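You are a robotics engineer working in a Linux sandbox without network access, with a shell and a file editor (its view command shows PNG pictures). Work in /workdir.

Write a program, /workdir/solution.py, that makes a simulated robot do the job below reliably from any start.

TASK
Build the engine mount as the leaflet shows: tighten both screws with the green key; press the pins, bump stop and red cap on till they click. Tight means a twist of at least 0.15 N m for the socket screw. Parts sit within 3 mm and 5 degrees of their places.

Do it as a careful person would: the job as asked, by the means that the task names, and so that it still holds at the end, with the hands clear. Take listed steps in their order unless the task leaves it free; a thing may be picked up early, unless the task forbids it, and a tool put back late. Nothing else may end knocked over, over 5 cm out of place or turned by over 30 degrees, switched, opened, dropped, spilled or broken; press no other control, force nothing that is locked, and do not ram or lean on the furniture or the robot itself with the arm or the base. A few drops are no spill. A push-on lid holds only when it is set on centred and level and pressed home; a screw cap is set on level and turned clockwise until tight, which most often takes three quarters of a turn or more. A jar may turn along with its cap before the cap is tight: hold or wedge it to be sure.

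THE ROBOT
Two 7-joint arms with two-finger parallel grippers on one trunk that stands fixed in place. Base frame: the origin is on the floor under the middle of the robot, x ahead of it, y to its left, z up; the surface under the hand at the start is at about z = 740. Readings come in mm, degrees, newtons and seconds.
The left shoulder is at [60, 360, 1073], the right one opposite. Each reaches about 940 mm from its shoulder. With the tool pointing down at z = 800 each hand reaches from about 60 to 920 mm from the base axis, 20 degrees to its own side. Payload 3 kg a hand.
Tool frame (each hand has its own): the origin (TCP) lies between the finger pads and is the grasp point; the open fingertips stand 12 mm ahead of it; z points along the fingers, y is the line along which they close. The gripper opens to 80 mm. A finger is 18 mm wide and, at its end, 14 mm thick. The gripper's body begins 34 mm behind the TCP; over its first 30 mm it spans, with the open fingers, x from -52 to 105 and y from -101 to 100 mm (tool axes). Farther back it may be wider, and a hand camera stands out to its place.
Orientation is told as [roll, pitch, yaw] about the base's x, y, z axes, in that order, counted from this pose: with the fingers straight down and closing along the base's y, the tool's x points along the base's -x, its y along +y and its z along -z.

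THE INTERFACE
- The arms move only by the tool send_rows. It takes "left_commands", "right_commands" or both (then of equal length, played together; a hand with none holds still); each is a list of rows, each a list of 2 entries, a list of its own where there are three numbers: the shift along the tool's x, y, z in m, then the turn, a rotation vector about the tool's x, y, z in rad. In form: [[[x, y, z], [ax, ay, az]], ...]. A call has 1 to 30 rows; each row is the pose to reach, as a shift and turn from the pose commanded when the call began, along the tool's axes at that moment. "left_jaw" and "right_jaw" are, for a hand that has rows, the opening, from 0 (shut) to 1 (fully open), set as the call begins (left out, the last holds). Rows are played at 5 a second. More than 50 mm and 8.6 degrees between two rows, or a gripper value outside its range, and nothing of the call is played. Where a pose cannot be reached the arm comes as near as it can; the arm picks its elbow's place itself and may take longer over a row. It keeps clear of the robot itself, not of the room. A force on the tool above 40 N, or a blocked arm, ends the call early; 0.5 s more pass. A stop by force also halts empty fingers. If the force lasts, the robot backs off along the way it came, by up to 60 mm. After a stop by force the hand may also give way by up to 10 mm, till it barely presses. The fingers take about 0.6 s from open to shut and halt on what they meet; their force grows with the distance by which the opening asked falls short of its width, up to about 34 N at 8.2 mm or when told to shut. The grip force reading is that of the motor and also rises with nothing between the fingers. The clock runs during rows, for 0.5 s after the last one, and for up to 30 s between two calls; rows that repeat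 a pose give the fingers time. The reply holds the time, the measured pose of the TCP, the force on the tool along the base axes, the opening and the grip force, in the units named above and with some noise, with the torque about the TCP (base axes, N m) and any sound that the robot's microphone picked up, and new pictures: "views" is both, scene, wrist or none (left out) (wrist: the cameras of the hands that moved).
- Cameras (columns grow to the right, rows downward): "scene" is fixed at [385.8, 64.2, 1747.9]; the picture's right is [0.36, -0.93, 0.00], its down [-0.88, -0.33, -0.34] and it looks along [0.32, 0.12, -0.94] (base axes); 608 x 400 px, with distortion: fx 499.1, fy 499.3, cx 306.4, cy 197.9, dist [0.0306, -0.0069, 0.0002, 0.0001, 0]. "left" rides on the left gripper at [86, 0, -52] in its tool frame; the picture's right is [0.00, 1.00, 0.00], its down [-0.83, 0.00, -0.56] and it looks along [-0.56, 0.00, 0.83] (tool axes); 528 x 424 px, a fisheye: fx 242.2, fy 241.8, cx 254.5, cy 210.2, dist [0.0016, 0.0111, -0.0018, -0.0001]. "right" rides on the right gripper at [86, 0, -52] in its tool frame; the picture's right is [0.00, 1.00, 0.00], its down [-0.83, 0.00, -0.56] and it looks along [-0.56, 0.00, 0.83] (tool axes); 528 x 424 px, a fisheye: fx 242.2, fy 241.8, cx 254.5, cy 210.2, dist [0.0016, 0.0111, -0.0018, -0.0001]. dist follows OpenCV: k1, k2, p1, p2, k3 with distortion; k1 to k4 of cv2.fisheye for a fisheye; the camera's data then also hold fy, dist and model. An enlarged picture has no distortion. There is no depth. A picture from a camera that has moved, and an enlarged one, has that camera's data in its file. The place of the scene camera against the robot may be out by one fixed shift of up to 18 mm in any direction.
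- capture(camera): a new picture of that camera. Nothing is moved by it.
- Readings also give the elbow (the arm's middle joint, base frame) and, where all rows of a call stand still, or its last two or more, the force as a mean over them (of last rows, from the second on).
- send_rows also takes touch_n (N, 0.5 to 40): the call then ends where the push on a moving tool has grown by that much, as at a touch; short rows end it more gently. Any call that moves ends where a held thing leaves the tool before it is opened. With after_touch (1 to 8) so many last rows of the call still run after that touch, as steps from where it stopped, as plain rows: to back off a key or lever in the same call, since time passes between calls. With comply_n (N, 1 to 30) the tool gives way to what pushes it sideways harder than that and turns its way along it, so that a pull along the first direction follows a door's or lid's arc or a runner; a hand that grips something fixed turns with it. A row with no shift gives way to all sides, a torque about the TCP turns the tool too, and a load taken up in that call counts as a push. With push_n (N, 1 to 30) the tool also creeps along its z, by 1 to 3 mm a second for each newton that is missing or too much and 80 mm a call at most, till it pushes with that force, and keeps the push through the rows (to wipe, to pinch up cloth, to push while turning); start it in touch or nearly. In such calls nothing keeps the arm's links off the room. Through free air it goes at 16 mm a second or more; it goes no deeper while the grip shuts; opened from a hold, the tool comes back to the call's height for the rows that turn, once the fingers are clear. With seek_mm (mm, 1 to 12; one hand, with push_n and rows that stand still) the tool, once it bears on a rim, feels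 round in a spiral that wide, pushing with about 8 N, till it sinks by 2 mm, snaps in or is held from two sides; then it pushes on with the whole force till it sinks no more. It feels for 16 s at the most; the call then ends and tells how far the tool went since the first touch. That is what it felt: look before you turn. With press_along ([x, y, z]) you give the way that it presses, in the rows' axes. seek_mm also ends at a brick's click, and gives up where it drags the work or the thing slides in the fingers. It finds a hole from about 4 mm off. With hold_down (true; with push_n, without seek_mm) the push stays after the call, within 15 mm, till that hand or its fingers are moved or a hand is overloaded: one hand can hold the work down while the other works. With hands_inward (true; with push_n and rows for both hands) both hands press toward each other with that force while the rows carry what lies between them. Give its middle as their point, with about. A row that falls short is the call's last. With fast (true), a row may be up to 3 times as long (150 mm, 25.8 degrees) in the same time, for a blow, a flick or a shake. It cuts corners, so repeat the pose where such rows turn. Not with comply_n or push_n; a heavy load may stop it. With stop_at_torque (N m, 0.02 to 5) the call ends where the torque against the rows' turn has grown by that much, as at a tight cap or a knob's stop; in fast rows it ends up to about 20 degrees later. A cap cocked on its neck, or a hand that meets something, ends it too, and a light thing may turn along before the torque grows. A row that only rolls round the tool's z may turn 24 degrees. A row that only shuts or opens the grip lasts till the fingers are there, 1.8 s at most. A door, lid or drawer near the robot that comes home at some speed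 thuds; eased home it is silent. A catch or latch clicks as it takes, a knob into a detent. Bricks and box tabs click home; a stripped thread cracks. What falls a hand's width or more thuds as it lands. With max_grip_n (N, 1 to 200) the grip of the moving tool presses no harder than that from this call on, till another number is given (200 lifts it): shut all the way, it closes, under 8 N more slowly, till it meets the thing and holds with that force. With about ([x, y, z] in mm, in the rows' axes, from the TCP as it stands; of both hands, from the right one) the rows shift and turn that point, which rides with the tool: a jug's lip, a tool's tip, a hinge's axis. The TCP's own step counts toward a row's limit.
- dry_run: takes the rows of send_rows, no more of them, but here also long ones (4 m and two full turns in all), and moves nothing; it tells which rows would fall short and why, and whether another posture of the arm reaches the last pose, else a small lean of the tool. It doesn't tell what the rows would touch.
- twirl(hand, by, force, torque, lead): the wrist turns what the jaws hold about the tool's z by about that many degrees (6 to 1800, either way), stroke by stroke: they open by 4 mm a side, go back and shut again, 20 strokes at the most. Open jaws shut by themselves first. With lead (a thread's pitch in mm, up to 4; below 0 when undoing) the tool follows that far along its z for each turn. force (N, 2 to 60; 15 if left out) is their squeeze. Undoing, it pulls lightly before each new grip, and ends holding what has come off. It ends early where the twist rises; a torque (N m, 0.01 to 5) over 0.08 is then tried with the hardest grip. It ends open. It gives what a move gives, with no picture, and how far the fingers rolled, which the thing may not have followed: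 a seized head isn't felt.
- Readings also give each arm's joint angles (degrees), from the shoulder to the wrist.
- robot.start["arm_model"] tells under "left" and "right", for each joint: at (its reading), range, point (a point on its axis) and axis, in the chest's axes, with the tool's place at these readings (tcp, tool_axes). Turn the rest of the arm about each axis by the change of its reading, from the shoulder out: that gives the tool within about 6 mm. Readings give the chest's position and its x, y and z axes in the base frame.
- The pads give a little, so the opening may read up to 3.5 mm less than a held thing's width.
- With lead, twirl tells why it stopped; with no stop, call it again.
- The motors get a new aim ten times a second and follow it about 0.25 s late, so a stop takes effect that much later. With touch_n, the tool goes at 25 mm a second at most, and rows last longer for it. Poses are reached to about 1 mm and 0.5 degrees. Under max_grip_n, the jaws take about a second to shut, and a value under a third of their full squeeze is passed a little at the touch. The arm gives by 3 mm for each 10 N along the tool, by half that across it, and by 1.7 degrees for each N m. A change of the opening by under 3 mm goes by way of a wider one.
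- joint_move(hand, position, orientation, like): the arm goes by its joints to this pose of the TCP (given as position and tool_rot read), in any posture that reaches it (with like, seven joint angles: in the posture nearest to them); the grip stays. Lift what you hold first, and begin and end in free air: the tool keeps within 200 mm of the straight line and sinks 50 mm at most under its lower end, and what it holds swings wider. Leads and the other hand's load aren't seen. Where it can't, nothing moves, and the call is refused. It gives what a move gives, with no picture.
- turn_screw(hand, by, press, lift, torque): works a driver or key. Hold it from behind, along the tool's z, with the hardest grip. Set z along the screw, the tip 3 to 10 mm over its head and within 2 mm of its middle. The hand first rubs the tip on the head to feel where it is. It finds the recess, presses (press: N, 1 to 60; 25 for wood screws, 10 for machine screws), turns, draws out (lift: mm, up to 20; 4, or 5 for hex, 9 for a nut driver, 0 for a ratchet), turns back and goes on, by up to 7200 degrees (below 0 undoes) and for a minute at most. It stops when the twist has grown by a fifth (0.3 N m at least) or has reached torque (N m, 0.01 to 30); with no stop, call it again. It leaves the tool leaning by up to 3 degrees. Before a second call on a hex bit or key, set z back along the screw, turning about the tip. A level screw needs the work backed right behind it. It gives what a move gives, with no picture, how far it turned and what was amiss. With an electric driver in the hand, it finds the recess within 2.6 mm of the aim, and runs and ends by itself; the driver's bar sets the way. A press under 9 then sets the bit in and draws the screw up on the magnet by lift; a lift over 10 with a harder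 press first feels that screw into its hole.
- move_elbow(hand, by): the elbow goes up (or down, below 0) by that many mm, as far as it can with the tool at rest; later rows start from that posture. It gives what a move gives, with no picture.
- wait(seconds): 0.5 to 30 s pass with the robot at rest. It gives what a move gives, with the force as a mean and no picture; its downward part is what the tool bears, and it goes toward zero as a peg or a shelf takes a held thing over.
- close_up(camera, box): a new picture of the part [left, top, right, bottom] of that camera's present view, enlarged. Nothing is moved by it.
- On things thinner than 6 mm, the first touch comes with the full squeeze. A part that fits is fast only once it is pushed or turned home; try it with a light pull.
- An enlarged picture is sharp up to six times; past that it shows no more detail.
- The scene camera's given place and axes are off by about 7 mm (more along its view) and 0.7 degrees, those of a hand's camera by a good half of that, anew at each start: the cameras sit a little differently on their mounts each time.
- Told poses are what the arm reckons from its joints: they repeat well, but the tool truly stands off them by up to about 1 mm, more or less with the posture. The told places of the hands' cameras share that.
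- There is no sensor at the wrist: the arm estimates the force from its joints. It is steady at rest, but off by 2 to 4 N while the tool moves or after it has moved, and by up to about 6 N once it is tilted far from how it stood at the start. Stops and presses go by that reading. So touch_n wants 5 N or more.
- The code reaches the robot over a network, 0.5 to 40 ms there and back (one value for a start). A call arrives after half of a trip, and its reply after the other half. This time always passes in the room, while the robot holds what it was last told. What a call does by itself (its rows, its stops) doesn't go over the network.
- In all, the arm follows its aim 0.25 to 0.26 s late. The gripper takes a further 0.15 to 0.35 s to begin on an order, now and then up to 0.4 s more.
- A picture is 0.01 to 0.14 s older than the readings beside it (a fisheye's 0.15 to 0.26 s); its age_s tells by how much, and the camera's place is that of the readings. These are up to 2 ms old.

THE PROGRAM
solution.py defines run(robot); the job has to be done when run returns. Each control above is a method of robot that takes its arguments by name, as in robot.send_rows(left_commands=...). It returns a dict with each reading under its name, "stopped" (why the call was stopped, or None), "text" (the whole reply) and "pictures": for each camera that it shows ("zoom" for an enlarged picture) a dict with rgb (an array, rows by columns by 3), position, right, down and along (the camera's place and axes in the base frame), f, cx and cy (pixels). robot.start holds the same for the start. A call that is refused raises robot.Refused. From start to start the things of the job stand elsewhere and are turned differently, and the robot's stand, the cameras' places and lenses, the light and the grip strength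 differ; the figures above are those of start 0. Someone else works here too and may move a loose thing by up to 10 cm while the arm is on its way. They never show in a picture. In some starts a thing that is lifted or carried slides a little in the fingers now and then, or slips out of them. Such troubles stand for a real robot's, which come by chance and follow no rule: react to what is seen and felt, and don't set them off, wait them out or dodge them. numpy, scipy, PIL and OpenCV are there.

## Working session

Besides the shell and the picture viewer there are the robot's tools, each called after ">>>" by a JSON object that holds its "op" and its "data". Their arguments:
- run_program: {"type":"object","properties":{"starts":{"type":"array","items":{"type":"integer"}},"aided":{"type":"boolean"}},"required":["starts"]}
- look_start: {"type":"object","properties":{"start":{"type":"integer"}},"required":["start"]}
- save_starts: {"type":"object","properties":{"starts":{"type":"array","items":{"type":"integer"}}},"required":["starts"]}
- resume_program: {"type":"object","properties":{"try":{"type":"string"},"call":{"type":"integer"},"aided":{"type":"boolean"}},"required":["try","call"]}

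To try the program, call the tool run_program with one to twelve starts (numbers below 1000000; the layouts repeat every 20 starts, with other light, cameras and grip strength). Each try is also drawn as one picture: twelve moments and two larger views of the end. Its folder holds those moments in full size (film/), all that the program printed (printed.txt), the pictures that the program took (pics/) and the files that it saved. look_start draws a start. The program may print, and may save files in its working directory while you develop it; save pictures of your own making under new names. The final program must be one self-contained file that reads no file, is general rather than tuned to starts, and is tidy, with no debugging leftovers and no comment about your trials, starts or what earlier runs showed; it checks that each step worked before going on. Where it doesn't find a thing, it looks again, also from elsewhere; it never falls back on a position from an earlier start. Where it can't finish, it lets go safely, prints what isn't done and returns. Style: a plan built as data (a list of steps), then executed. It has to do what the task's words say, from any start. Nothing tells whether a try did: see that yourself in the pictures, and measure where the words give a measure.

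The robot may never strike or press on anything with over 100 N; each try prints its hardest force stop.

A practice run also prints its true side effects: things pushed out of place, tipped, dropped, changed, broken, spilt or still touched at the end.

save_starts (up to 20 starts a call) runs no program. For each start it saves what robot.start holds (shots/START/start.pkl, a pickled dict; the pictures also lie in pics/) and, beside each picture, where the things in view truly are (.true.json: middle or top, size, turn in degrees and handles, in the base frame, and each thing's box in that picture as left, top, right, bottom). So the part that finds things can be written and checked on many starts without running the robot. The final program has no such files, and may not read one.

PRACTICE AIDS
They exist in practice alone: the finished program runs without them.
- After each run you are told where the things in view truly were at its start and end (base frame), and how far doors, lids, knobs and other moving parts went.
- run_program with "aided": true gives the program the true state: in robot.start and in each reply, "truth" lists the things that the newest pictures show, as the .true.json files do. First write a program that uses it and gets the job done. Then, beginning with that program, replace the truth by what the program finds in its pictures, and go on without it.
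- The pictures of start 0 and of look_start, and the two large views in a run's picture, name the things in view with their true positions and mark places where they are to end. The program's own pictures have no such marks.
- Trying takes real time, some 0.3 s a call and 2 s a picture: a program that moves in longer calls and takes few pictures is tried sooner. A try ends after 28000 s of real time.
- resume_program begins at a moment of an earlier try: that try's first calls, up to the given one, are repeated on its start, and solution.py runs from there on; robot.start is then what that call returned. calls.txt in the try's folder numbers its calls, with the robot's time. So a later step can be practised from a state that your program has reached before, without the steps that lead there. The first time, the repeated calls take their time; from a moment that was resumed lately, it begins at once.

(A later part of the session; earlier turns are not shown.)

```bash
cd /workdir; mkdir -p src; cat > src/10_geometry.py <<'E'
import itertools
from dataclasses import dataclass, field

import cv2
import numpy as np
from scipy import ndimage
from scipy.optimize import least_squares
from scipy.spatial.transform import Rotation

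UP = np.array([0.0, 0.0, 1.0])
TABLE = 740.0
SHOULDER = {"left": np.array([60.0, 360.0, 1073.0]), "right": np.array([60.0, -360.0, 1073.0])}


class Trouble(Exception):
    """A step did not work out."""


# ---------------------------------------------------------------- geometry

def unit(v):
    return v / np.linalg.norm(v, axis=-1, keepdims=True)


def dot(a, b):
    return (a * b).sum(-1)


def wrap(angle, period=360.0):
    return (angle + period / 2) % period - period / 2


def bearing(v):
    return np.degrees(np.arctan2(v[..., 1], v[..., 0]))


def spin(degrees):
    """The rotation about the vertical."""
    return Rotation.from_euler("z", degrees, degrees=True).as_matrix()


def turned(rotvec):
    return Rotation.from_rotvec(rotvec, degrees=True).as_matrix()


def at_height(point, z):
    return np.array([point[0], point[1], z], float)


def tool_axes(heading, lean):
    """Tool axes (columns) with level jaws: the camera lies toward the heading, and the fingers lean that way."""
    heading, lean = np.broadcast_arrays(np.radians(heading), np.radians(lean))
    way = np.stack([np.cos(heading), np.sin(heading), np.zeros_like(heading)], -1)
    cos, sin = np.cos(lean)[..., None], np.sin(lean)[..., None]
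    x, z = way * cos + UP * sin, way * sin - UP * cos
    return np.stack([x, np.cross(z, x), z], -1)


def posture(side, tcp, heading, lean):
    """The wrist's distance from the shoulder and the joint angles, with the elbow at its highest."""
    upper, fore, wrist_offset, tool_length = 326.6, 392.8, 88.0, 207.0
    tcp, heading = np.asarray(tcp, float), np.asarray(heading, float)
    if side == "left":
        tcp, heading = tcp * [1, -1, 1], 360 - heading
    axes = tool_axes(heading, lean)
    x, z = axes[..., 0], axes[..., 2]
    flange = tcp - SHOULDER["right"] - tool_length * z
    forearm, out = unit(flange * [1, 1, 0]) + 0.3 * UP, 0.0
    for _ in range(12):
        out = unit(out + 2 * (forearm - dot(forearm, z)[..., None] * z))
        wrist = flange - wrist_offset * out
        span = np.linalg.norm(wrist, axis=-1)
        radial, rise = unit(wrist * [1, 1, 0]), np.arcsin(wrist[..., 2] / span)
        at_wrist = np.arccos(np.clip((span ** 2 + fore ** 2 - upper ** 2) / (2 * span * fore), -1, 1))
        slope = rise - at_wrist - np.radians(12.1)
        forearm = radial * np.cos(slope)[..., None] + UP * np.sin(slope)[..., None]
    at_shoulder = np.arccos(np.clip((span ** 2 + upper ** 2 - fore ** 2) / (2 * span * upper), -1, 1))
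    elbow_axis, wrist_axis = np.cross(UP, radial), np.cross(out, z)
    q1 = bearing(radial)
    q2 = 75.4 - np.degrees(rise + at_shoulder)
    q4 = 90 - np.degrees(slope) - q2
    q5 = np.degrees(np.arctan2(dot(np.cross(elbow_axis, wrist_axis), forearm), dot(elbow_axis, wrist_axis)))
    q6 = np.degrees(np.arctan2(dot(forearm, out), dot(forearm, z)))
    q7 = np.degrees(np.arctan2(dot(np.cross(x, out), z), -dot(out, x)))
    q7 = q1 + 180 - heading + wrap(q7 - (q1 + 180 - heading))
    return span, np.stack([q1, q2, 0 * q1, q4, q5, q6, q7], -1)


def ease(side, tcp, heading, lean):
    """How well the arm takes a pose: below 0 not at all, from 2 on with room to spare."""
    span, q = posture(side, tcp, heading, lean)
    return np.minimum.reduce([(714 - span) / 8, (q[..., 5] - 2) / 10, (q[..., 6] + 205) / 10,
                              (115 - q[..., 6]) / 10, (130 - np.abs(q[..., 4])) / 20, np.full_like(span, 3.0)])


def route(side, start, goal):
    """The easiest sweep about the shoulder between two (tcp, heading, lean), and its least ease."""
    def polar(tcp, heading, lean):
        offset = tcp - SHOULDER[side]
        return np.array([np.hypot(*offset[:2]), bearing(offset), tcp[2], heading, lean])

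    first, last = polar(*start), polar(*goal)
    s = np.linspace(0, 1, 25)
    paces = [s, np.clip(2 * s, 0, 1), np.clip(2 * s - 1, 0, 1), np.clip(3 * s, 0, 1), np.clip(3 * s - 2, 0, 1)]
    choices = list(itertools.product(range(3), range(5), range(5)))
    shares = np.array([[paces[p], paces[p], s, paces[h], paces[l]] for p, h, l in choices]).transpose(0, 2, 1)
    reach, angle, z, heading, lean = np.moveaxis(first + (last - first) * shares, -1, 0)
    angle = np.radians(angle)
    tcp = np.stack([SHOULDER[side][0] + reach * np.cos(angle), SHOULDER[side][1] + reach * np.sin(angle), z], -1)
    eases = ease(side, tcp, heading, lean)
    worth = np.minimum(eases, 2).min(1) + 0.3 * np.minimum(eases, 2).mean(1) - 0.005 * np.sum(choices, 1)
    best = int(np.argmax(worth))
    return np.column_stack([tcp[best], heading[best], lean[best]]), eases[best].min()
E
cat > src/20_pictures.py <<'E'


# ---------------------------------------------------------------- pictures

class Picture:
    """A picture with its camera; mount is the correction (shift, turn) of the told place, in the camera's axes."""

    def __init__(self, data, mount=np.zeros(6)):
        self.data = data
        self.rgb = np.asarray(data["rgb"], np.float32)
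        told = np.column_stack([data["right"], data["down"], data["along"]])
        self.position = np.asarray(data["position"], float) + told @ mount[:3]
        self.axes = told @ turned(mount[3:])

    def project(self, points):
        data = self.data
        local = (np.asarray(points, float) - self.position) @ self.axes
        if data.get("model") == "fisheye":
            off_axis = np.hypot(local[..., 0], local[..., 1]) + 1e-9
            angle = np.arctan2(off_axis, local[..., 2])
            bent = angle * (1 + sum(k * angle ** (2 * i + 2) for i, k in enumerate(data["dist"])))
            flat = local[..., :2] * (bent / off_axis)[..., None]
        else:
            flat = local[..., :2] / np.maximum(local[..., 2:], 1e-3)
        return flat * [data["f"], data.get("fy", data["f"])] + [data["cx"], data["cy"]]

    def covers(self, pixels, border=2):
        rows, columns = self.rgb.shape[:2]
        return np.all((pixels >= border) & (pixels <= [columns - 1 - border, rows - 1 - border]), axis=-1)

    def sample(self, pixels, image=None):
        """The image's values at these pixels (rows by columns by 2)."""
        image = self.rgb if image is None else image
        return cv2.remap(image, pixels.astype(np.float32), None, cv2.INTER_LINEAR, borderMode=cv2.BORDER_REPLICATE)
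E
cat > src/40_hand.py <<'E'


# ---------------------------------------------------------------- the hands

class Hand:
    """One arm with its gripper and camera."""

    def __init__(self, robot, side):
        self.robot, self.side, self.reply = robot, side, robot.start
        self.aim, self.aim_axes = self.tcp, self.axes
        self.heading = 180 + wrap(bearing(self.axes[:, 0]) - 180)
        self.lean = np.degrees(np.arcsin(self.axes[2, 0]))
        self.mount = np.zeros(6)
        first = Picture(robot.start["pictures"][side])
        self.lens = first.data
        self.camera_place = (first.position - self.tcp) @ self.axes
        self.camera_axes = self.axes.T @ first.axes

    def reading(self, name):
        return np.array(self.reply[f"{self.side}_{name}"], float)

    @property
    def tcp(self):
        return self.reading("position")

    @property
    def axes(self):
        return Rotation.from_euler("xyz", self.reading("tool_rot"), degrees=True).as_matrix() @ np.diag([-1.0, 1, -1])

    @property
    def width(self):
        return float(self.reading("width"))

    @property
    def force(self):
        return self.reading("contact_force")

    def play(self, poses, opening=None, **options):
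        """Sends (tcp, axes) as rows; tells whether something stopped them."""
        for first in range(0, len(poses), 30):
            batch = poses[first:first + 30]
            rows = [[((tcp - self.aim) @ self.aim_axes / 1000).tolist(),
                     Rotation.from_matrix(self.aim_axes.T @ axes).as_rotvec().tolist()] for tcp, axes in batch]
            call = {f"{self.side}_commands": rows, **options}
            if opening is not None:
                call[f"{self.side}_jaw"] = float(np.clip(opening / 80, 0, 1))
            self.reply = self.robot.send_rows(**call)
            self.aim, self.aim_axes = batch[-1]
            if self.reply["stopped"]:
                give = self.axes @ ((self.force @ self.axes) * [0.15, 0.15, 0.3])
                self.aim, self.aim_axes = self.tcp - give, self.axes
                return True
        return False

    def follow(self, path, step=40.0, turn=7.0, rest=1, **options):
        """Goes along a path of (x, y, z, heading, lean) at so many mm and degrees a row."""
        path = np.vstack([[*self.aim, self.heading, self.lean], path])
        gaps = np.diff(path, axis=0)
        rows = np.maximum(np.linalg.norm(gaps[:, :3], axis=1) / step, np.linalg.norm(gaps[:, 3:], axis=1) / turn)
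        clock = np.concatenate([[0], np.cumsum(rows + 1e-6)])
        ticks = np.linspace(0, clock[-1], int(np.ceil(clock[-1])) + 1)[1:]
        points = np.column_stack([np.interp(ticks, clock, column) for column in path.T])
        poses = [(point[:3], tool_axes(*point[3:])) for point in points]
        stopped = self.play(poses + poses[-1:] * rest, **options)
        self.heading, self.lean = path[-1, 3:]
        if stopped:
            self.heading += wrap(bearing(self.aim_axes[:, 0]) - self.heading)
            self.lean = np.degrees(np.arcsin(self.aim_axes[2, 0]))
        return stopped

    def move(self, tcp, heading=None, lean=None, **options):
        heading = self.heading if heading is None else heading
        lean = self.lean if lean is None else lean
        return self.follow([[*tcp, heading, lean]], **options)

    def grip(self, opening, rows=4, **options):
        self.play([(self.aim, self.aim_axes)] * rows, opening=opening, **options)

    def look(self, points):
        """An enlarged picture of the hand's camera that holds these points."""
        lens = dict(self.lens, position=self.tcp + self.axes @ self.camera_place)
        lens["right"], lens["down"], lens["along"] = (self.axes @ self.camera_axes).T
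        pixels = Picture(lens, self.mount).project(points).reshape(-1, 2)
        size = np.array(self.lens["rgb"].shape[1::-1])
        middle = (pixels.min(0) + pixels.max(0)) / 2
        half = np.maximum(np.ptp(pixels, axis=0) / 2, 30)
        low, high = np.clip(middle - half, 0, size - 30), np.clip(middle + half, 30, size)
        reply = self.robot.close_up(camera=self.side, box=[int(v) for v in (*low, *high)])
        return Picture(reply["pictures"]["zoom"], self.mount)
E
cat > build.sh <<'E'
#!/bin/bash
# build.sh [experiment.py] : core -> dev/core.py ; with an experiment, solution.py = core + experiment
cd /workdir; cat src/[0-9]*.py > dev/core.py
if [ -n "$1" ]; then cat dev/core.py dev/devtools.py "$@" > solution.py; else cp dev/core.py solution.py; fi
python3 -m py_compile solution.py && wc -l solution.py
E
chmod +x build.sh
cat > dev/devtools.py <<'E'


import pickle, time
np.set_printoptions(precision=2, suppress=True, linewidth=200)
def rep(h, tag=''):
    L=h.reply
    extra={k:v for k,v in L.items() if k not in('text','pictures','time_s','truth','chest position','chest axes') and not k.startswith(('left_','right_')) and v and 'allow' not in k}
    print(f"{tag} {h.side[0]} t={L['time_s']} p={h.tcp} e={np.round(h.tcp-h.aim,1)} r={np.round(Rotation.from_matrix(h.axes@h.aim_axes.T).as_rotvec(degrees=True),1)} F={h.force} M={h.reading('moment')} w={h.width} g={h.reading('finger_force')} q={np.round(h.reading('joint angles')).astype(int)}",extra or '')
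def go(h,p,c,t,**kw):
    path,e=route(h.side,(h.aim,h.heading,h.lean),(np.array(p,float),c,t))
    if e<0.3: print('ROUTE ease',e)
    return h.follow(path,**kw)
def things(r):
    t=r['truth']
    return t['things'] if isinstance(t,dict) else t
def cube(p,r): return np.array(p)+np.array(list(itertools.product([-1,1],repeat=3)))*r
E
cat > dev/e1.py <<'E'
def run(robot):
    t0=time.time()
    T=things(robot.start)
    foot=np.array([t['centre'] for t in T if 'bump' in t['name']][0])+[56,181,0]; foot[2]=752
    H={s:Hand(robot,s) for s in ('left','right')}
    out={'foot':foot,'truth':T,'survey':[],'calib':[],'fingers':[]}
    box=foot+np.array([[a*52,b*112,z] for a in(-1,1) for b in (-1,1) for z in (0,20)])
    for s,sg in (('left',1),('right',-1)):
        h=H[s]; o=H['left' if s=='right' else 'right']
        go(o,[450,-sg*420,1050],180,0)
        for dy in (300,60):
            y=foot[1]+sg*dy
            go(h,[700,y,1010],180,0,rest=2); rep(h)
            out['survey'].append((s,robot.capture(camera=s)['pictures'][s]))
            out['survey'].append((s,h.look([[x,y+b,745] for x in (560,900) for b in (-170,170)]).data))
        off=foot-SHOULDER[s]; D=np.hypot(*off[:2]); az=bearing(off)
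        p=at_height(SHOULDER[s]+off*min(D-70,720)/D,930)
        for dc,t in ((0,-15),(-70,0),(0,15),(80,0),(150,12)):
            go(h,p,az+180-sg*dc,t,rest=2); rep(h)
            out['calib'].append((s,h.look(box).data))
        go(h,[600,sg*300,1000],180,0,opening=0,rest=3)
        out['fingers'].append((s,h.tcp,h.axes,h.look(cube(h.tcp,14)).data))
        h.grip(80)
    pickle.dump(out,open('data.pkl','wb'))
    print('real',time.time()-t0)
E
./build.sh dev/e1.py; python3 -c "
import sys; sys.path.insert(0,'dev')
from core import *
np.set_printoptions(precision=1,suppress=True)
print(posture('right',[560,-200,950],270,0),posture('left',[520,170,1000],90,-50))"
```

```text
277 solution.py
(np.float64(444.97661800505534), array([ 17.7,   5.7,   0. , 130.9,  -0. ,  43.4, -72.3])) (np.float64(405.56340399502113), array([   9.4,   -2.5,    0. ,  138.8,   64.9,   56.6, -125.2]))
```

>>> {"op": "run_program", "data": {"starts": [0,1,14], "aided": true}}

```text
start 0: the program ran to its end; ended at 59 s after 40 calls; force stops 0; side effects: none; picture: runs/007_start0/film.png
truly, at the start (base frame, mm): rubber ring middle [714.0, 412.0, 745.0], turned 179.0 degrees; rubber ring middle [802.0, 332.0, 745.0], turned -106.0 degrees; rubber ring middle [705.0, 180.0, 745.0], turned 38.0 degrees; rubber ring middle [598.0, 114.0, 745.0], turned 134.0 degrees; mount bush middle [737.0, -17.0, 756.0], turned 106.0 degrees; mount bush middle [735.0, 247.0, 756.0], turned 118.0 degrees; cast mount arm middle [645.0, -9.0, 756.0], turned 98.0 degrees; ribbed top plate middle [628.0, -232.0, 748.0], turned 42.0 degrees; socket screw middle [714.0, -141.0, 754.0], turned -90.0 degrees; socket screw middle [714.0, -185.0, 754.0], turned -90.0 degrees; locating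 pin middle [714.0, -229.0, 761.0], turned -90.0 degrees; locating pin middle [762.0, -185.0, 761.0], turned -90.0 degrees; orange bump stop middle [762.0, -141.0, 761.0], turned -90.0 degrees; red thread cap middle [803.0, -155.0, 750.0], turned 82.0 degrees; green t-handle key middle [858.0, -180.0, 792.0], turned -90.0 degrees
truly, at the end (base frame, mm): rubber ring middle [714.0, 412.0, 745.0], turned 179.0 degrees; rubber ring middle [802.0, 332.0, 745.0], turned -106.0 degrees; rubber ring middle [705.0, 180.0, 745.0], turned 38.0 degrees; rubber ring middle [598.0, 114.0, 745.0], turned 134.0 degrees; mount bush middle [737.0, -17.0, 756.0], turned 106.0 degrees; mount bush middle [735.0, 247.0, 756.0], turned 118.0 degrees; cast mount arm middle [645.0, -9.0, 756.0], turned 98.0 degrees; ribbed top plate middle [628.0, -232.0, 748.0], turned 42.0 degrees; socket screw middle [714.0, -141.0, 754.0], turned -90.0 degrees; socket screw middle [714.0, -185.0, 754.0], turned -90.0 degrees; locating pin middle [714.0, -229.0, 761.0], turned -90.0 degrees; locating pin middle [762.0, -185.0, 761.0], turned -90.0 degrees; orange bump stop middle [762.0, -141.0, 761.0], turned -90.0 degrees; red thread cap middle [803.0, -155.0, 750.0], turned 82.0 degrees; green t-handle key middle [858.0, -180.0, 792.0], turned -90.0 degrees; green plug middle [770.0, 483.0, 763.0], turned 90.0 degrees
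 l t=4.1 p=[ 699.8  340.1 1009.6] e=[-0.2  0.1 -0.4] r=[0. 0. 0.] F=[ 0.  -1.1  0.3] M=[ 0.13  0.02 -0.04] w=80.0 g=0.0 q=[ -1  19   3 102  -1  59   2] 
 l t=6.4 p=[ 700.4  100.  1009.5] e=[ 0.4  0.  -0.5] r=[0.  0.  0.1] F=[ 0.2 -1.5 -1.1] M=[ 0.21  0.09 -0.02] w=80.0 g=0.0 q=[16 28  8 88 -4 64 25] 
 l t=8.1 p=[723.5  79.9 930.4] e=[ 0.2 -0.1  0.4] r=[-0.1  0.2  0.2] F=[ 1.1 -0.3  0.7] M=[ 0.05  0.16 -0.07] w=80.0 g=0.0 q=[ 13  33  11  99 -10  34   6] 
 l t=11.3 p=[723.6  79.8 929.9] e=[ 0.3 -0.2 -0.1] r=[ 0.1  0.  -0. ] F=[-0.3 -2.4 -0.6] M=[ 0.08 -0.06 -0.08] w=80.0 g=0.1 q=[24 39 -2 83  1 58 69] 
 l t=14.4 p=[722.9  80.1 930. ] e=[-0.4  0.1  0. ] r=[0.1 0.2 0.2] F=[-0.3 -1.5 -1.9] M=[ 0.19  0.08 -0.08] w=80.0 g=0.1 q=[18 52  9 58 -7 86  3] 
 l t=17.7 p=[723.1  79.6 930.2] e=[-0.2 -0.4  0.2] r=[ 0.2  0.1 -0.2] F=[ 0.2 -0.8  0.7] M=[ 0.07  0.19 -0.04] w=80.0 g=0.0 q=[  5  41  23  82 -18  60 -71] 
 l t=20.9 p=[723.4  79.8 930.1] e=[ 0.1 -0.2  0.1] r=[ 0. -0. -0.] F=[ 0.6  0.2 -1. ] M=[-0.02  0.08 -0.09] w=80.0 g=0.0 q=[  -2   38   31   93  -34   47 -129] 
 r t=33.1 p=[ 699.5 -259.7 1009.7] e=[-0.5  0.3 -0.3] r=[0. 0. 0.] F=[-1.8  1.1  0.6] M=[-0.15 -0.19 -0.17] w=80.0 g=0.0 q=[  8  20   2 100  -1  60   9] 
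 r t=35.5 p=[ 699.6  -19.5 1009.8] e=[-0.4  0.5 -0.2] r=[-0.1 -0.   0.1] F=[-2.3  0.5 -0.2] M=[-0.01 -0.28  0.06] w=80.0 g=0.1 q=[24 35  6 77 -4 68 30] 
 r t=37.4 p=[696.2 -24.7 930. ] e=[-0.6 -0.7  0. ] r=[ 0.  -0.1 -0. ] F=[-1.   0.2 -0.4] M=[-0.03 -0.05  0.02] w=80.0 g=0.1 q=[19 32 10 99 -9 34  6] 
 r t=40.5 p=[696.6 -24.4 929.6] e=[-0.2 -0.4 -0.4] r=[-0.1 -0.  -0.1] F=[-1.6  0.5  0.6] M=[-0.09 -0.17  0.09] w=80.0 g=0.2 q=[30 39 -2 83  2 58 69] 
 r t=43.6 p=[696.4 -24.2 930.3] e=[-0.4 -0.2  0.3] r=[ 0.1  0.3 -0.2] F=[-3.1 -0.2 -0.2] M=[ 0.   -0.31  0.11] w=80.0 g=0.2 q=[23 52  9 58 -7 86  3] 
 r t=47.0 p=[696.3 -24.5 930.5] e=[-0.5 -0.5  0.5] r=[ 0.2  0.1 -0.1] F=[-2.6  1.   1.4] M=[-0.08 -0.28 -0.08] w=80.0 g=0.1 q=[ 10  41  23  83 -17  60 -71] 
 r t=50.1 p=[696.9 -24.  930.4] e=[ 0.1 -0.   0.4] r=[-0.1  0.2 -0. ] F=[-0.4  0.6 -1.9] M=[-0.03  0.04  0.01] w=80.0 g=0.1 q=[   3   38   31   93  -34   48 -129] 
real 37.835859537124634

start 1: the program ran to its end; ended at 59 s after 40 calls; force stops 0; side effects: none; picture: runs/007_start1/film.png
truly, at the start (base frame, mm): rubber ring middle [762.0, 39.0, 745.0], turned 105.0 degrees; rubber ring middle [743.0, 121.0, 745.0], turned 176.0 degrees; rubber ring middle [658.0, 0.0, 745.0], turned -46.0 degrees; rubber ring middle [587.0, 9.0, 745.0], turned -18.0 degrees; mount bush middle [746.0, -99.0, 756.0], turned 143.0 degrees; mount bush middle [906.0, -114.0, 756.0], turned -81.0 degrees; cast mount arm middle [659.0, -130.0, 756.0], turned -90.0 degrees; ribbed top plate middle [615.0, -341.0, 748.0], turned -79.0 degrees; socket screw middle [714.0, -341.0, 754.0], turned -90.0 degrees; socket screw middle [714.0, -385.0, 754.0], turned -90.0 degrees; locating pin middle [714.0, -429.0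, 761.0], turned -90.0 degrees; locating pin middle [762.0, -385.0, 761.0], turned -90.0 degrees; orange bump stop middle [762.0, -341.0, 761.0], turned -90.0 degrees; red thread cap middle [751.0, -480.0, 750.0], turned -52.0 degrees; green plug middle [770.0, 283.0, 763.0], turned 90.0 degrees; green t-handle key middle [858.0, -380.0, 792.0], turned -90.0 degrees
truly, at the end (base frame, mm): rubber ring middle [762.0, 39.0, 745.0], turned 105.0 degrees; rubber ring middle [743.0, 121.0, 745.0], turned 176.0 degrees; rubber ring middle [658.0, 0.0, 745.0], turned -46.0 degrees; rubber ring middle [587.0, 9.0, 745.0], turned -18.0 degrees; mount bush middle [746.0, -99.0, 756.0], turned 143.0 degrees; mount bush middle [906.0, -114.0, 756.0], turned -81.0 degrees; cast mount arm middle [659.0, -130.0, 756.0], turned -90.0 degrees; ribbed top plate middle [615.0, -341.0, 748.0], turned -79.0 degrees; socket screw middle [714.0, -341.0, 754.0], turned -90.0 degrees; socket screw middle [714.0, -385.0, 754.0], turned -90.0 degrees; locating pin middle [714.0, -429.0, 761.0], turned -90.0 degrees; locating pin middle [762.0, -385.0, 761.0], turned -90.0 degrees; orange bump stop middle [762.0, -341.0, 761.0], turned -90.0 degrees; red thread cap middle [751.0, -480.0, 750.0], turned -52.0 degrees; green t-handle key middle [858.0, -380.0, 792.0], turned -90.0 degrees; mount foot middle [818.0, -160.0, 782.0], turned -90.0 degrees
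 l t=3.5 p=[ 700.2  139.7 1009.9] e=[ 0.2 -0.3 -0.1] r=[0.  0.  0.1] F=[-1.1  1.1  0.4] M=[-0.32 -0.12 -0.03] w=80.0 g=0.2 q=[17 26  2 92 -1 62 20] 
ROUTE ease -0.1021311750526479
 l t=5.9 p=[ 699.7 -100.5 1010.2] e=[-0.3 -0.5  0.2] r=[0.  0.  0.1] F=[-0.4  0.2  0.2] M=[-0.15 -0.05  0.11] w=80.0 g=0.0 q=[34 57  5 40 -4 84 37] 
ROUTE ease -0.1021311750526479
 l t=8.2 p=[653.5 -48.2 930.1] e=[-0.2 -0.9  0.1] r=[0.1 0.2 0.1] F=[-0.9 -0.2 -0.3] M=[-0.12 -0.08  0.26] w=80.0 g=0.1 q=[ 25  33  10  99 -10  35   6] 
 l t=11.4 p=[653.6 -48.1 929.9] e=[-0.1 -0.8 -0.1] r=[-0.2  0.1  0.1] F=[-0.2  0.8 -0.3] M=[-0.31 -0.01  0.21] w=80.0 g=0.0 q=[36 39 -2 83  2 58 69] 
 l t=14.5 p=[653.4 -48.2 930. ] e=[-0.3 -0.9  0. ] r=[ 0.1 -0.1  0. ] F=[-0.6  0.   0.3] M=[-0.15 -0.11  0.14] w=80.0 g=0.0 q=[29 52  9 58 -7 86  3] 
 l t=17.9 p=[653.5 -47.8 929.8] e=[-0.2 -0.5 -0.2] r=[ 0.  -0.2 -0. ] F=[0.6 2.4 0. ] M=[-0.42  0.14  0.22] w=80.0 g=0.0 q=[ 17  41  23  83 -18  60 -71] 
 l t=21.0 p=[653.5 -47.8 930. ] e=[-0.2 -0.5  0. ] r=[0.2 0.2 0.1] F=[-0.1 -1.1  0.1] M=[-0.19 -0.01  0.12] w=80.0 g=0.1 q=[   9   38   32   93  -35   48 -129] 
 r t=33.6 p=[ 700.  -460.7 1009.9] e=[-0.  -0.7 -0.1] r=[ 0.   0.1 -0.1] F=[ 0.9  1.1 -2.2] M=[-0.19  0.21 -0.01] w=80.0 g=0.0 q=[ -5  20  -5 100   2  60 -10] 
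 r t=36.0 p=[ 699.5 -220.6 1009.9] e=[-0.5 -0.6 -0.1] r=[ 0.   0.1 -0.1] F=[ 1.6 -0.9 -1.6] M=[0.14 0.29 0.  ] w=80.0 g=0.2 q=[10 22  2 98 -1 60 13] 
 r t=37.8 p=[ 750.2 -178.5  929.7] e=[-0.1 -0.6 -0.3] r=[-0.2 -0.1 -0. ] F=[ 0.8  0.2 -2.2] M=[-0.05  0.13  0.07] w=80.0 g=0.0 q=[ 11  31   4 101  -4  33   3] 
 r t=40.9 p=[ 750.5 -178.1  929.6] e=[ 0.2 -0.2 -0.4] r=[-0.1  0.  -0.1] F=[ 1.4  0.7 -2. ] M=[-0.12  0.17  0.03] w=80.0 g=0.2 q=[21 38 -8 85  6 58 67] 
 r t=44.1 p=[ 750.4 -178.3  930. ] e=[ 0.1 -0.4  0. ] r=[-0.2 -0.  -0. ] F=[ 1.7  1.3 -0.6] M=[-0.2   0.29 -0.07] w=80.0 g=0.0 q=[13 50  4 62 -3 84  1] 
 r t=47.5 p=[ 750.5 -178.6  930.1] e=[ 0.2 -0.7  0.1] r=[-0.1 -0.1 -0.2] F=[ 3.   0.1 -1.7] M=[0.05 0.31 0.06] w=80.0 g=0.1 q=[  1  39  17  85 -13  58 -73] 
 r t=50.6 p=[ 750.1 -178.1  930.1] e=[-0.2 -0.2  0.1] r=[-0.  -0.1 -0.2] F=[ 0.   0.7 -1.8] M=[-0.08  0.06  0.01] w=80.0 g=0.0 q=[  -6   36   26   95  -30   45 -131] 
real 37.336565256118774

start 14: the program ran to its end; ended at 58 s after 40 calls; force stops 0; side effects: none; picture: runs/007_start14/film.png
truly, at the start (base frame, mm): rubber ring middle [735.0, 195.0, 745.0], turned -62.0 degrees; rubber ring middle [913.0, 201.0, 745.0], turned 57.0 degrees; rubber ring middle [733.0, 123.0, 745.0], turned 6.0 degrees; rubber ring middle [825.0, 153.0, 745.0], turned 177.0 degrees; mount bush middle [732.0, 5.0, 756.0], turned 83.0 degrees; mount bush middle [672.0, 55.0, 756.0], turned 10.0 degrees; cast mount arm middle [706.0, -97.0, 756.0], turned 162.0 degrees; ribbed top plate middle [721.0, -453.0, 748.0], turned -145.0 degrees; socket screw middle [764.0, -241.0, 754.0], turned -90.0 degrees; socket screw middle [764.0, -285.0, 754.0], turned -90.0 degrees; locating pin middle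 [764.0, -329.0, 761.0], turned -90.0 degrees; locating pin middle [812.0, -285.0, 761.0], turned -90.0 degrees; orange bump stop middle [812.0, -241.0, 761.0], turned -90.0 degrees; red thread cap middle [718.0, -224.0, 750.0], turned 162.0 degrees; green plug middle [820.0, 383.0, 763.0], turned 90.0 degrees; green plug middle [820.0, 437.0, 763.0], turned 90.0 degrees
truly, at the end (base frame, mm): rubber ring middle [735.0, 195.0, 745.0], turned -62.0 degrees; rubber ring middle [913.0, 201.0, 745.0], turned 57.0 degrees; rubber ring middle [733.0, 123.0, 745.0], turned 6.0 degrees; rubber ring middle [825.0, 153.0, 745.0], turned 177.0 degrees; mount bush middle [732.0, 5.0, 756.0], turned 83.0 degrees; mount bush middle [672.0, 55.0, 756.0], turned 10.0 degrees; cast mount arm middle [706.0, -97.0, 756.0], turned 162.0 degrees; ribbed top plate middle [721.0, -453.0, 748.0], turned -145.0 degrees; socket screw middle [764.0, -241.0, 754.0], turned -90.0 degrees; socket screw middle [764.0, -285.0, 754.0], turned -90.0 degrees; locating pin middle [764.0, -329.0, 761.0], turned -90.0 degrees; locating pin middle [812.0, -285.0, 761.0], turned -90.0 degrees; orange bump stop middle [812.0, -241.0, 761.0], turned -90.0 degrees; red thread cap middle [718.0, -224.0, 750.0], turned 162.0 degrees; green t-handle key middle [908.0, -280.0, 792.0], turned -90.0 degrees; mount foot middle [868.0, -60.0, 782.0], turned -90.0 degrees
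0 12] {'head pan, tilt': [-17.2, 36.1]}
 l t=5.6 p=[ 699.8   -0.4 1009.7] e=[-0.2 -0.4 -0.3] r=[ 0.1 -0.   0. ] F=[ 0.5 -0.1 -0.1] M=[0.09 0.07 0.03] w=79.9 g=0.1 q=[24 38  8 73 -5 70 32] {'head pan, tilt': [-17.2, 36.1]}
 l t=7.6 p=[698.6  27.6 929.9] e=[-0.2 -0.3 -0.1] r=[ 0.2 -0.3 -0.1] F=[ 1.2 -1.3  3.2] M=[0.24 0.13 0.02] w=79.9 g=0.0 q=[ 17  33  11  99 -11  34   7] {'head pan, tilt': [-17.2, 36.1]}
 l t=10.7 p=[699.1  27.3 930.1] e=[ 0.3 -0.6  0.1] r=[ 0.1 -0.2 -0. ] F=[ 1.2 -1.   2.5] M=[0.19 0.04 0.05] w=79.9 g=0.1 q=[29 39 -1 83  1 58 70] {'head pan, tilt': [-17.2, 36.1]}
 l t=13.8 p=[698.8  27.6 930.1] e=[-0.  -0.3  0.1] r=[ 0.2 -0.   0. ] F=[ 1.9  0.8 -0.9] M=[-0.04  0.16  0.04] w=79.9 g=0.0 q=[22 52 10 58 -8 86  3] {'head pan, tilt': [-17.2, 36.1]}
 l t=17.1 p=[698.9  27.5 929.6] e=[ 0.1 -0.4 -0.4] r=[-0.2  0.2 -0.1] F=[ 0.1 -0.5  0.4] M=[0.14 0.03 0.  ] w=79.9 g=0.0 q=[  9  41  24  82 -18  60 -71] {'head pan, tilt': [-17.2, 36.1]}
 l t=20.3 p=[698.6  27.4 929.7] e=[-0.2 -0.5 -0.3] r=[ 0.1  0.1 -0.2] F=[1.4 1.8 1. ] M=[-0.15  0.09 -0.07] w=79.9 g=0.1 q=[   2   39   32   93  -35   48 -129] {'head pan, tilt': [-17.2, 36.1]}
 r t=32.7 p=[ 699.9 -360.2 1010.2] e=[-0.1 -0.2  0.2] r=[-0.   0.1  0.2] F=[ 0.1 -1.   1. ] M=[-0.1  -0.01 -0.15] w=79.9 g=0.0 q=[  2  19  -2 102   1  59  -1] {'head pan, tilt': [-17.2, 36.1]}
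 r t=35.1 p=[ 699.8 -120.3 1010.1] e=[-0.2 -0.3  0.1] r=[ 0.1 -0.   0. ] F=[ 1.1 -0.2  1.6] M=[-0.06  0.08 -0.03] w=79.9 g=0.1 q=[17 27  4 90 -2 63 22] {'head pan, tilt': [-17.2, 36.1]}
 r t=36.8 p=[ 734.3 -110.3  930.4] e=[-0.7 -0.9  0.4] r=[0.2 0.1 0.1] F=[ 0.9 -2.   2.4] M=[-0.08  0.03  0.03] w=79.9 g=0.0 q=[14 32  7 99 -6 34  3] {'head pan, tilt': [-17.2, 36.1]}
 r t=40.0 p=[ 734.7 -109.8  930.1] e=[-0.3 -0.4  0.1] r=[-0.2 -0.1 -0.1] F=[1.6 0.1 2.7] M=[-0.1   0.01 -0.09] w=79.9 g=0.0 q=[25 39 -6 83  4 59 68] {'head pan, tilt': [-17.2, 36.1]}
 r t=43.1 p=[ 734.7 -110.1  929.6] e=[-0.3 -0.7 -0.4] r=[-0.   0.1 -0.1] F=[-1.  -2.4  3.8] M=[ 0.24 -0.28 -0.17] w=79.9 g=0.1 q=[17 52  6 58 -4 86  2] {'head pan, tilt': [-17.2, 36.1]}
 r t=46.4 p=[ 735.1 -109.9  929.9] e=[ 0.1 -0.5 -0.1] r=[-0.2  0.1 -0.2] F=[ 1.9 -1.5  2.8] M=[ 0.03  0.12 -0.08] w=79.9 g=0.1 q=[  6  40  20  82 -15  60 -72] {'head pan, tilt': [-17.2, 36.1]}
 r t=49.5 p=[ 734.7 -110.   930.3] e=[-0.3 -0.6  0.3] r=[-0.1  0.1 -0.1] F=[-0.5  2.1  0.4] M=[-0.28 -0.04  0.03] w=79.9 g=0.0 q=[  -2   37   28   93  -32   46 -130] {'head pan, tilt': [-17.2, 36.1]}
real 36.265663385391235
```

```bash
cd /workdir; python3 - <<'E'
import pickle, cv2, numpy as np
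d=pickle.load(open('runs/007_start0/data.pkl','rb'))
ims=[p['rgb'] for s,p in d['survey'][1::2]]+[p['rgb'] for s,p in d['calib'][:8]]
ims=[cv2.resize(i[:,:,::-1],(400,400),interpolation=cv2.INTER_AREA) for i in ims]
print([ (p['rgb'].shape,p['f']) for s,p in d['survey']+d['calib']])
cv2.imwrite('tmp/a.png',np.vstack([np.hstack(ims[i:i+4]) for i in (0,4,8)]))
E
```

```text
[((424, 528, 3), 242.2), ((528, 528, 3), 356.0), ((424, 528, 3), 242.2), ((528, 528, 3), 356.8), ((424, 528, 3), 242.2), ((528, 528, 3), 359.5), ((424, 528, 3), 242.2), ((528, 528, 3), 357.8), ((528, 528, 3), 556.0), ((528, 528, 3), 448.3), ((528, 528, 3), 550.5), ((528, 528, 3), 496.4), ((528, 528, 3), 386.6), ((528, 528, 3), 625.6), ((528, 528, 3), 463.0), ((528, 528, 3), 569.0), ((528, 528, 3), 497.1), ((528, 528, 3), 362.9)]
```

View /workdir/tmp/a.png

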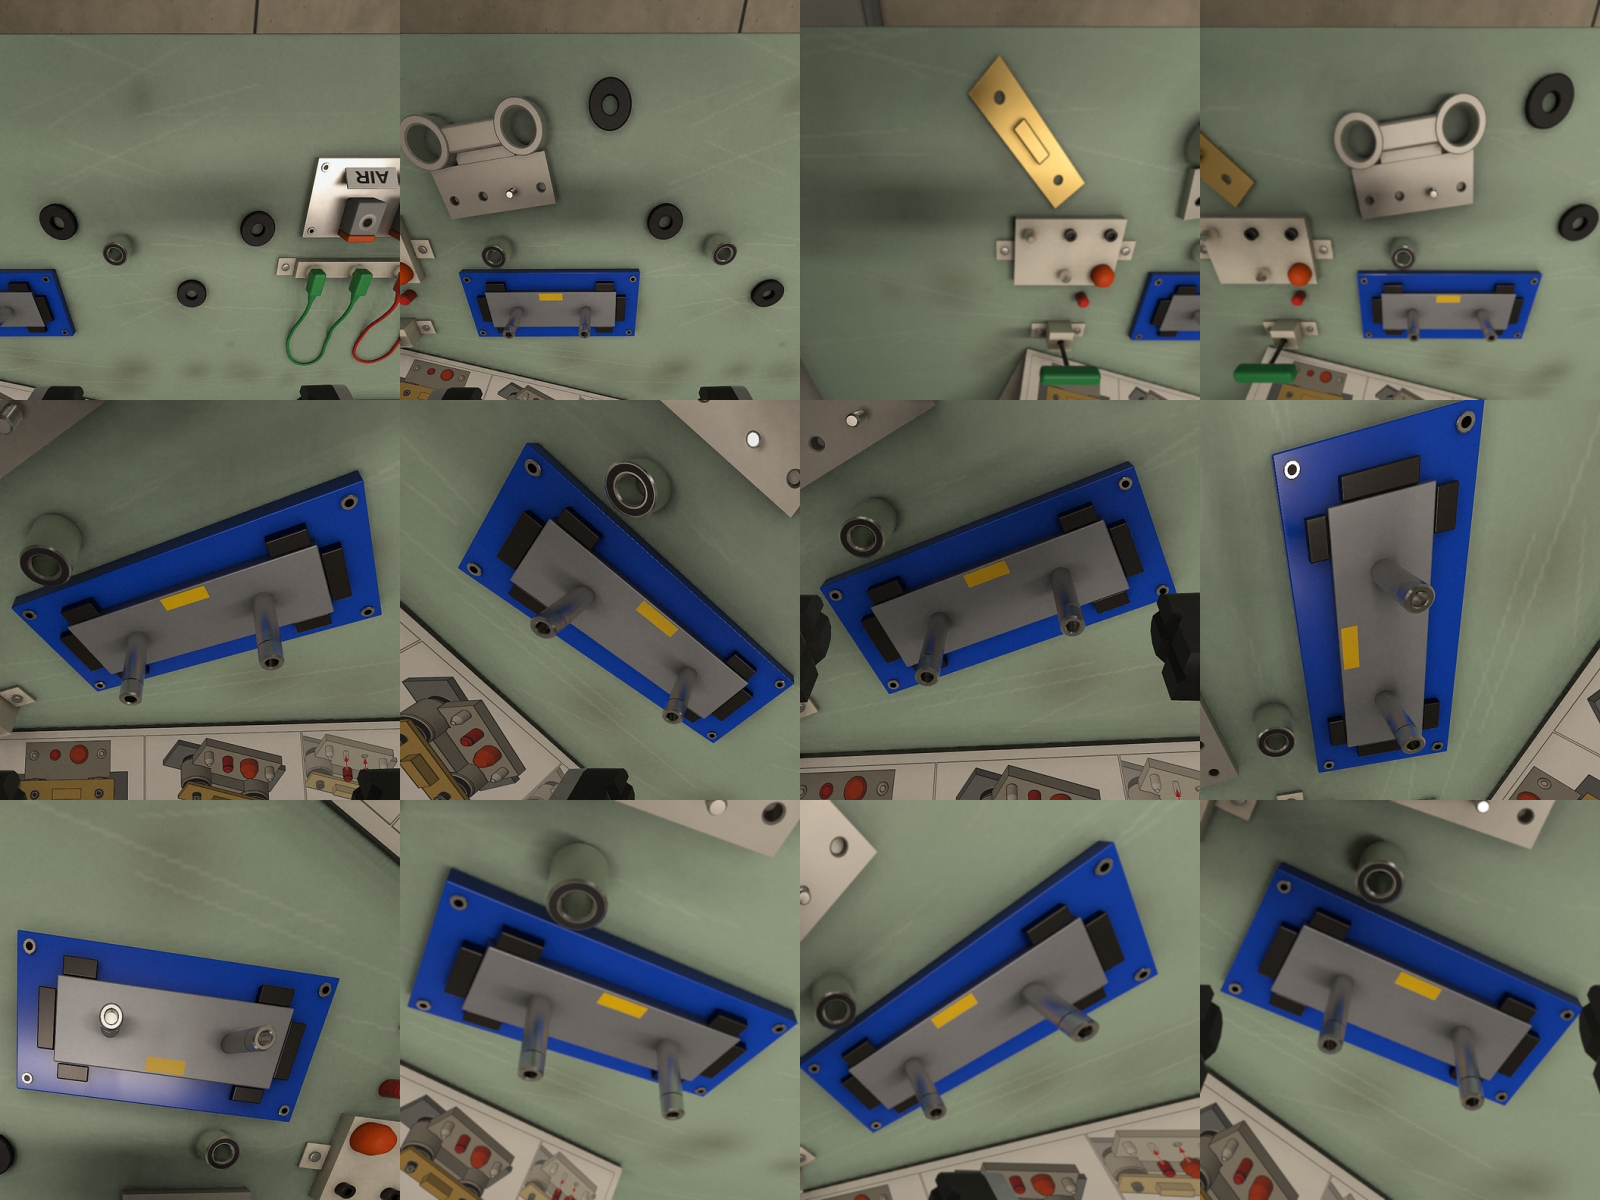

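```bash
cd /workdir; cat >> src/20_pictures.py <<'E'

    def top_view(self, low, high, z, step):
        """The picture laid onto a level plane (rows along x, columns along y), and where it covers that."""
        x, y = np.meshgrid(np.arange(low[0], high[0], step), np.arange(low[1], high[1], step), indexing="ij")
        pixels = self.project(np.stack([x, y, np.full_like(x, z)], -1))
        return self.sample(pixels), self.covers(pixels)
E
cat > dev/view.py <<'E'
import sys; sys.path.insert(0,'/workdir/dev')
from core import *
import pickle, json, glob
np.set_printoptions(precision=2,suppress=True,linewidth=200)
def load(f,mount=np.zeros(6)):
    d=json.load(open(f[:-4]+'.json')); d['rgb']=cv2.imread(f)[:,:,::-1]; return Picture(d,mount)
def top(pic,c,half,z,step,grid=10,gain=1):
    c=np.array(c,float)[:2]; half=np.array(half)*np.ones(2)
    im,ok=pic.top_view(c-half,c+half,z,step); im=np.clip(im*ok[...,None]*gain,0,255).astype(np.uint8)[:,:,::-1].copy()
    if grid:
        for a in np.arange(-(half[0]//grid)*grid,half[0],grid):
            for b in np.arange(-(half[1]//grid)*grid,half[1],grid):
                cv2.circle(im,(int(round((b+half[1])/step)),int(round((a+half[0])/step))),1 if (a or b) else 3,(0,0,255),-1)
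    return im
def sheet(ims,cols,out='/workdir/tmp/a.png',sc=1):
    ims=[cv2.resize(i,None,fx=sc,fy=sc,interpolation=cv2.INTER_AREA if sc<1 else cv2.INTER_CUBIC) if sc!=1 else i for i in ims]
    h=max(i.shape[0] for i in ims); w=max(i.shape[1] for i in ims); rows=(len(ims)+cols-1)//cols
    M=np.zeros((rows*h,cols*w,3),np.uint8)
    for k,i in enumerate(ims): M[k//cols*h:k//cols*h+i.shape[0],k%cols*w:k%cols*w+i.shape[1]]=i
    cv2.imwrite(out,M)
def bgr(pic,gain=1): return np.clip(pic.rgb[:,:,::-1]*gain,0,255).astype(np.uint8).copy()
E
./build.sh; python3 - <<'E'
import sys; sys.path.insert(0,'/workdir/dev')
from view import *
d=pickle.load(open('runs/007_start1/data.pkl','rb'))
p=Picture(d['calib'][9][1]); 
q=load('runs/005_start1/pics/014_zoom.png')
sheet([top(p,d['foot'],(60,120),752,0.2),top(q,d['foot']+[0,60,0],(60,60),752,0.2,0)],1)
E
```

```text
242 solution.py
```

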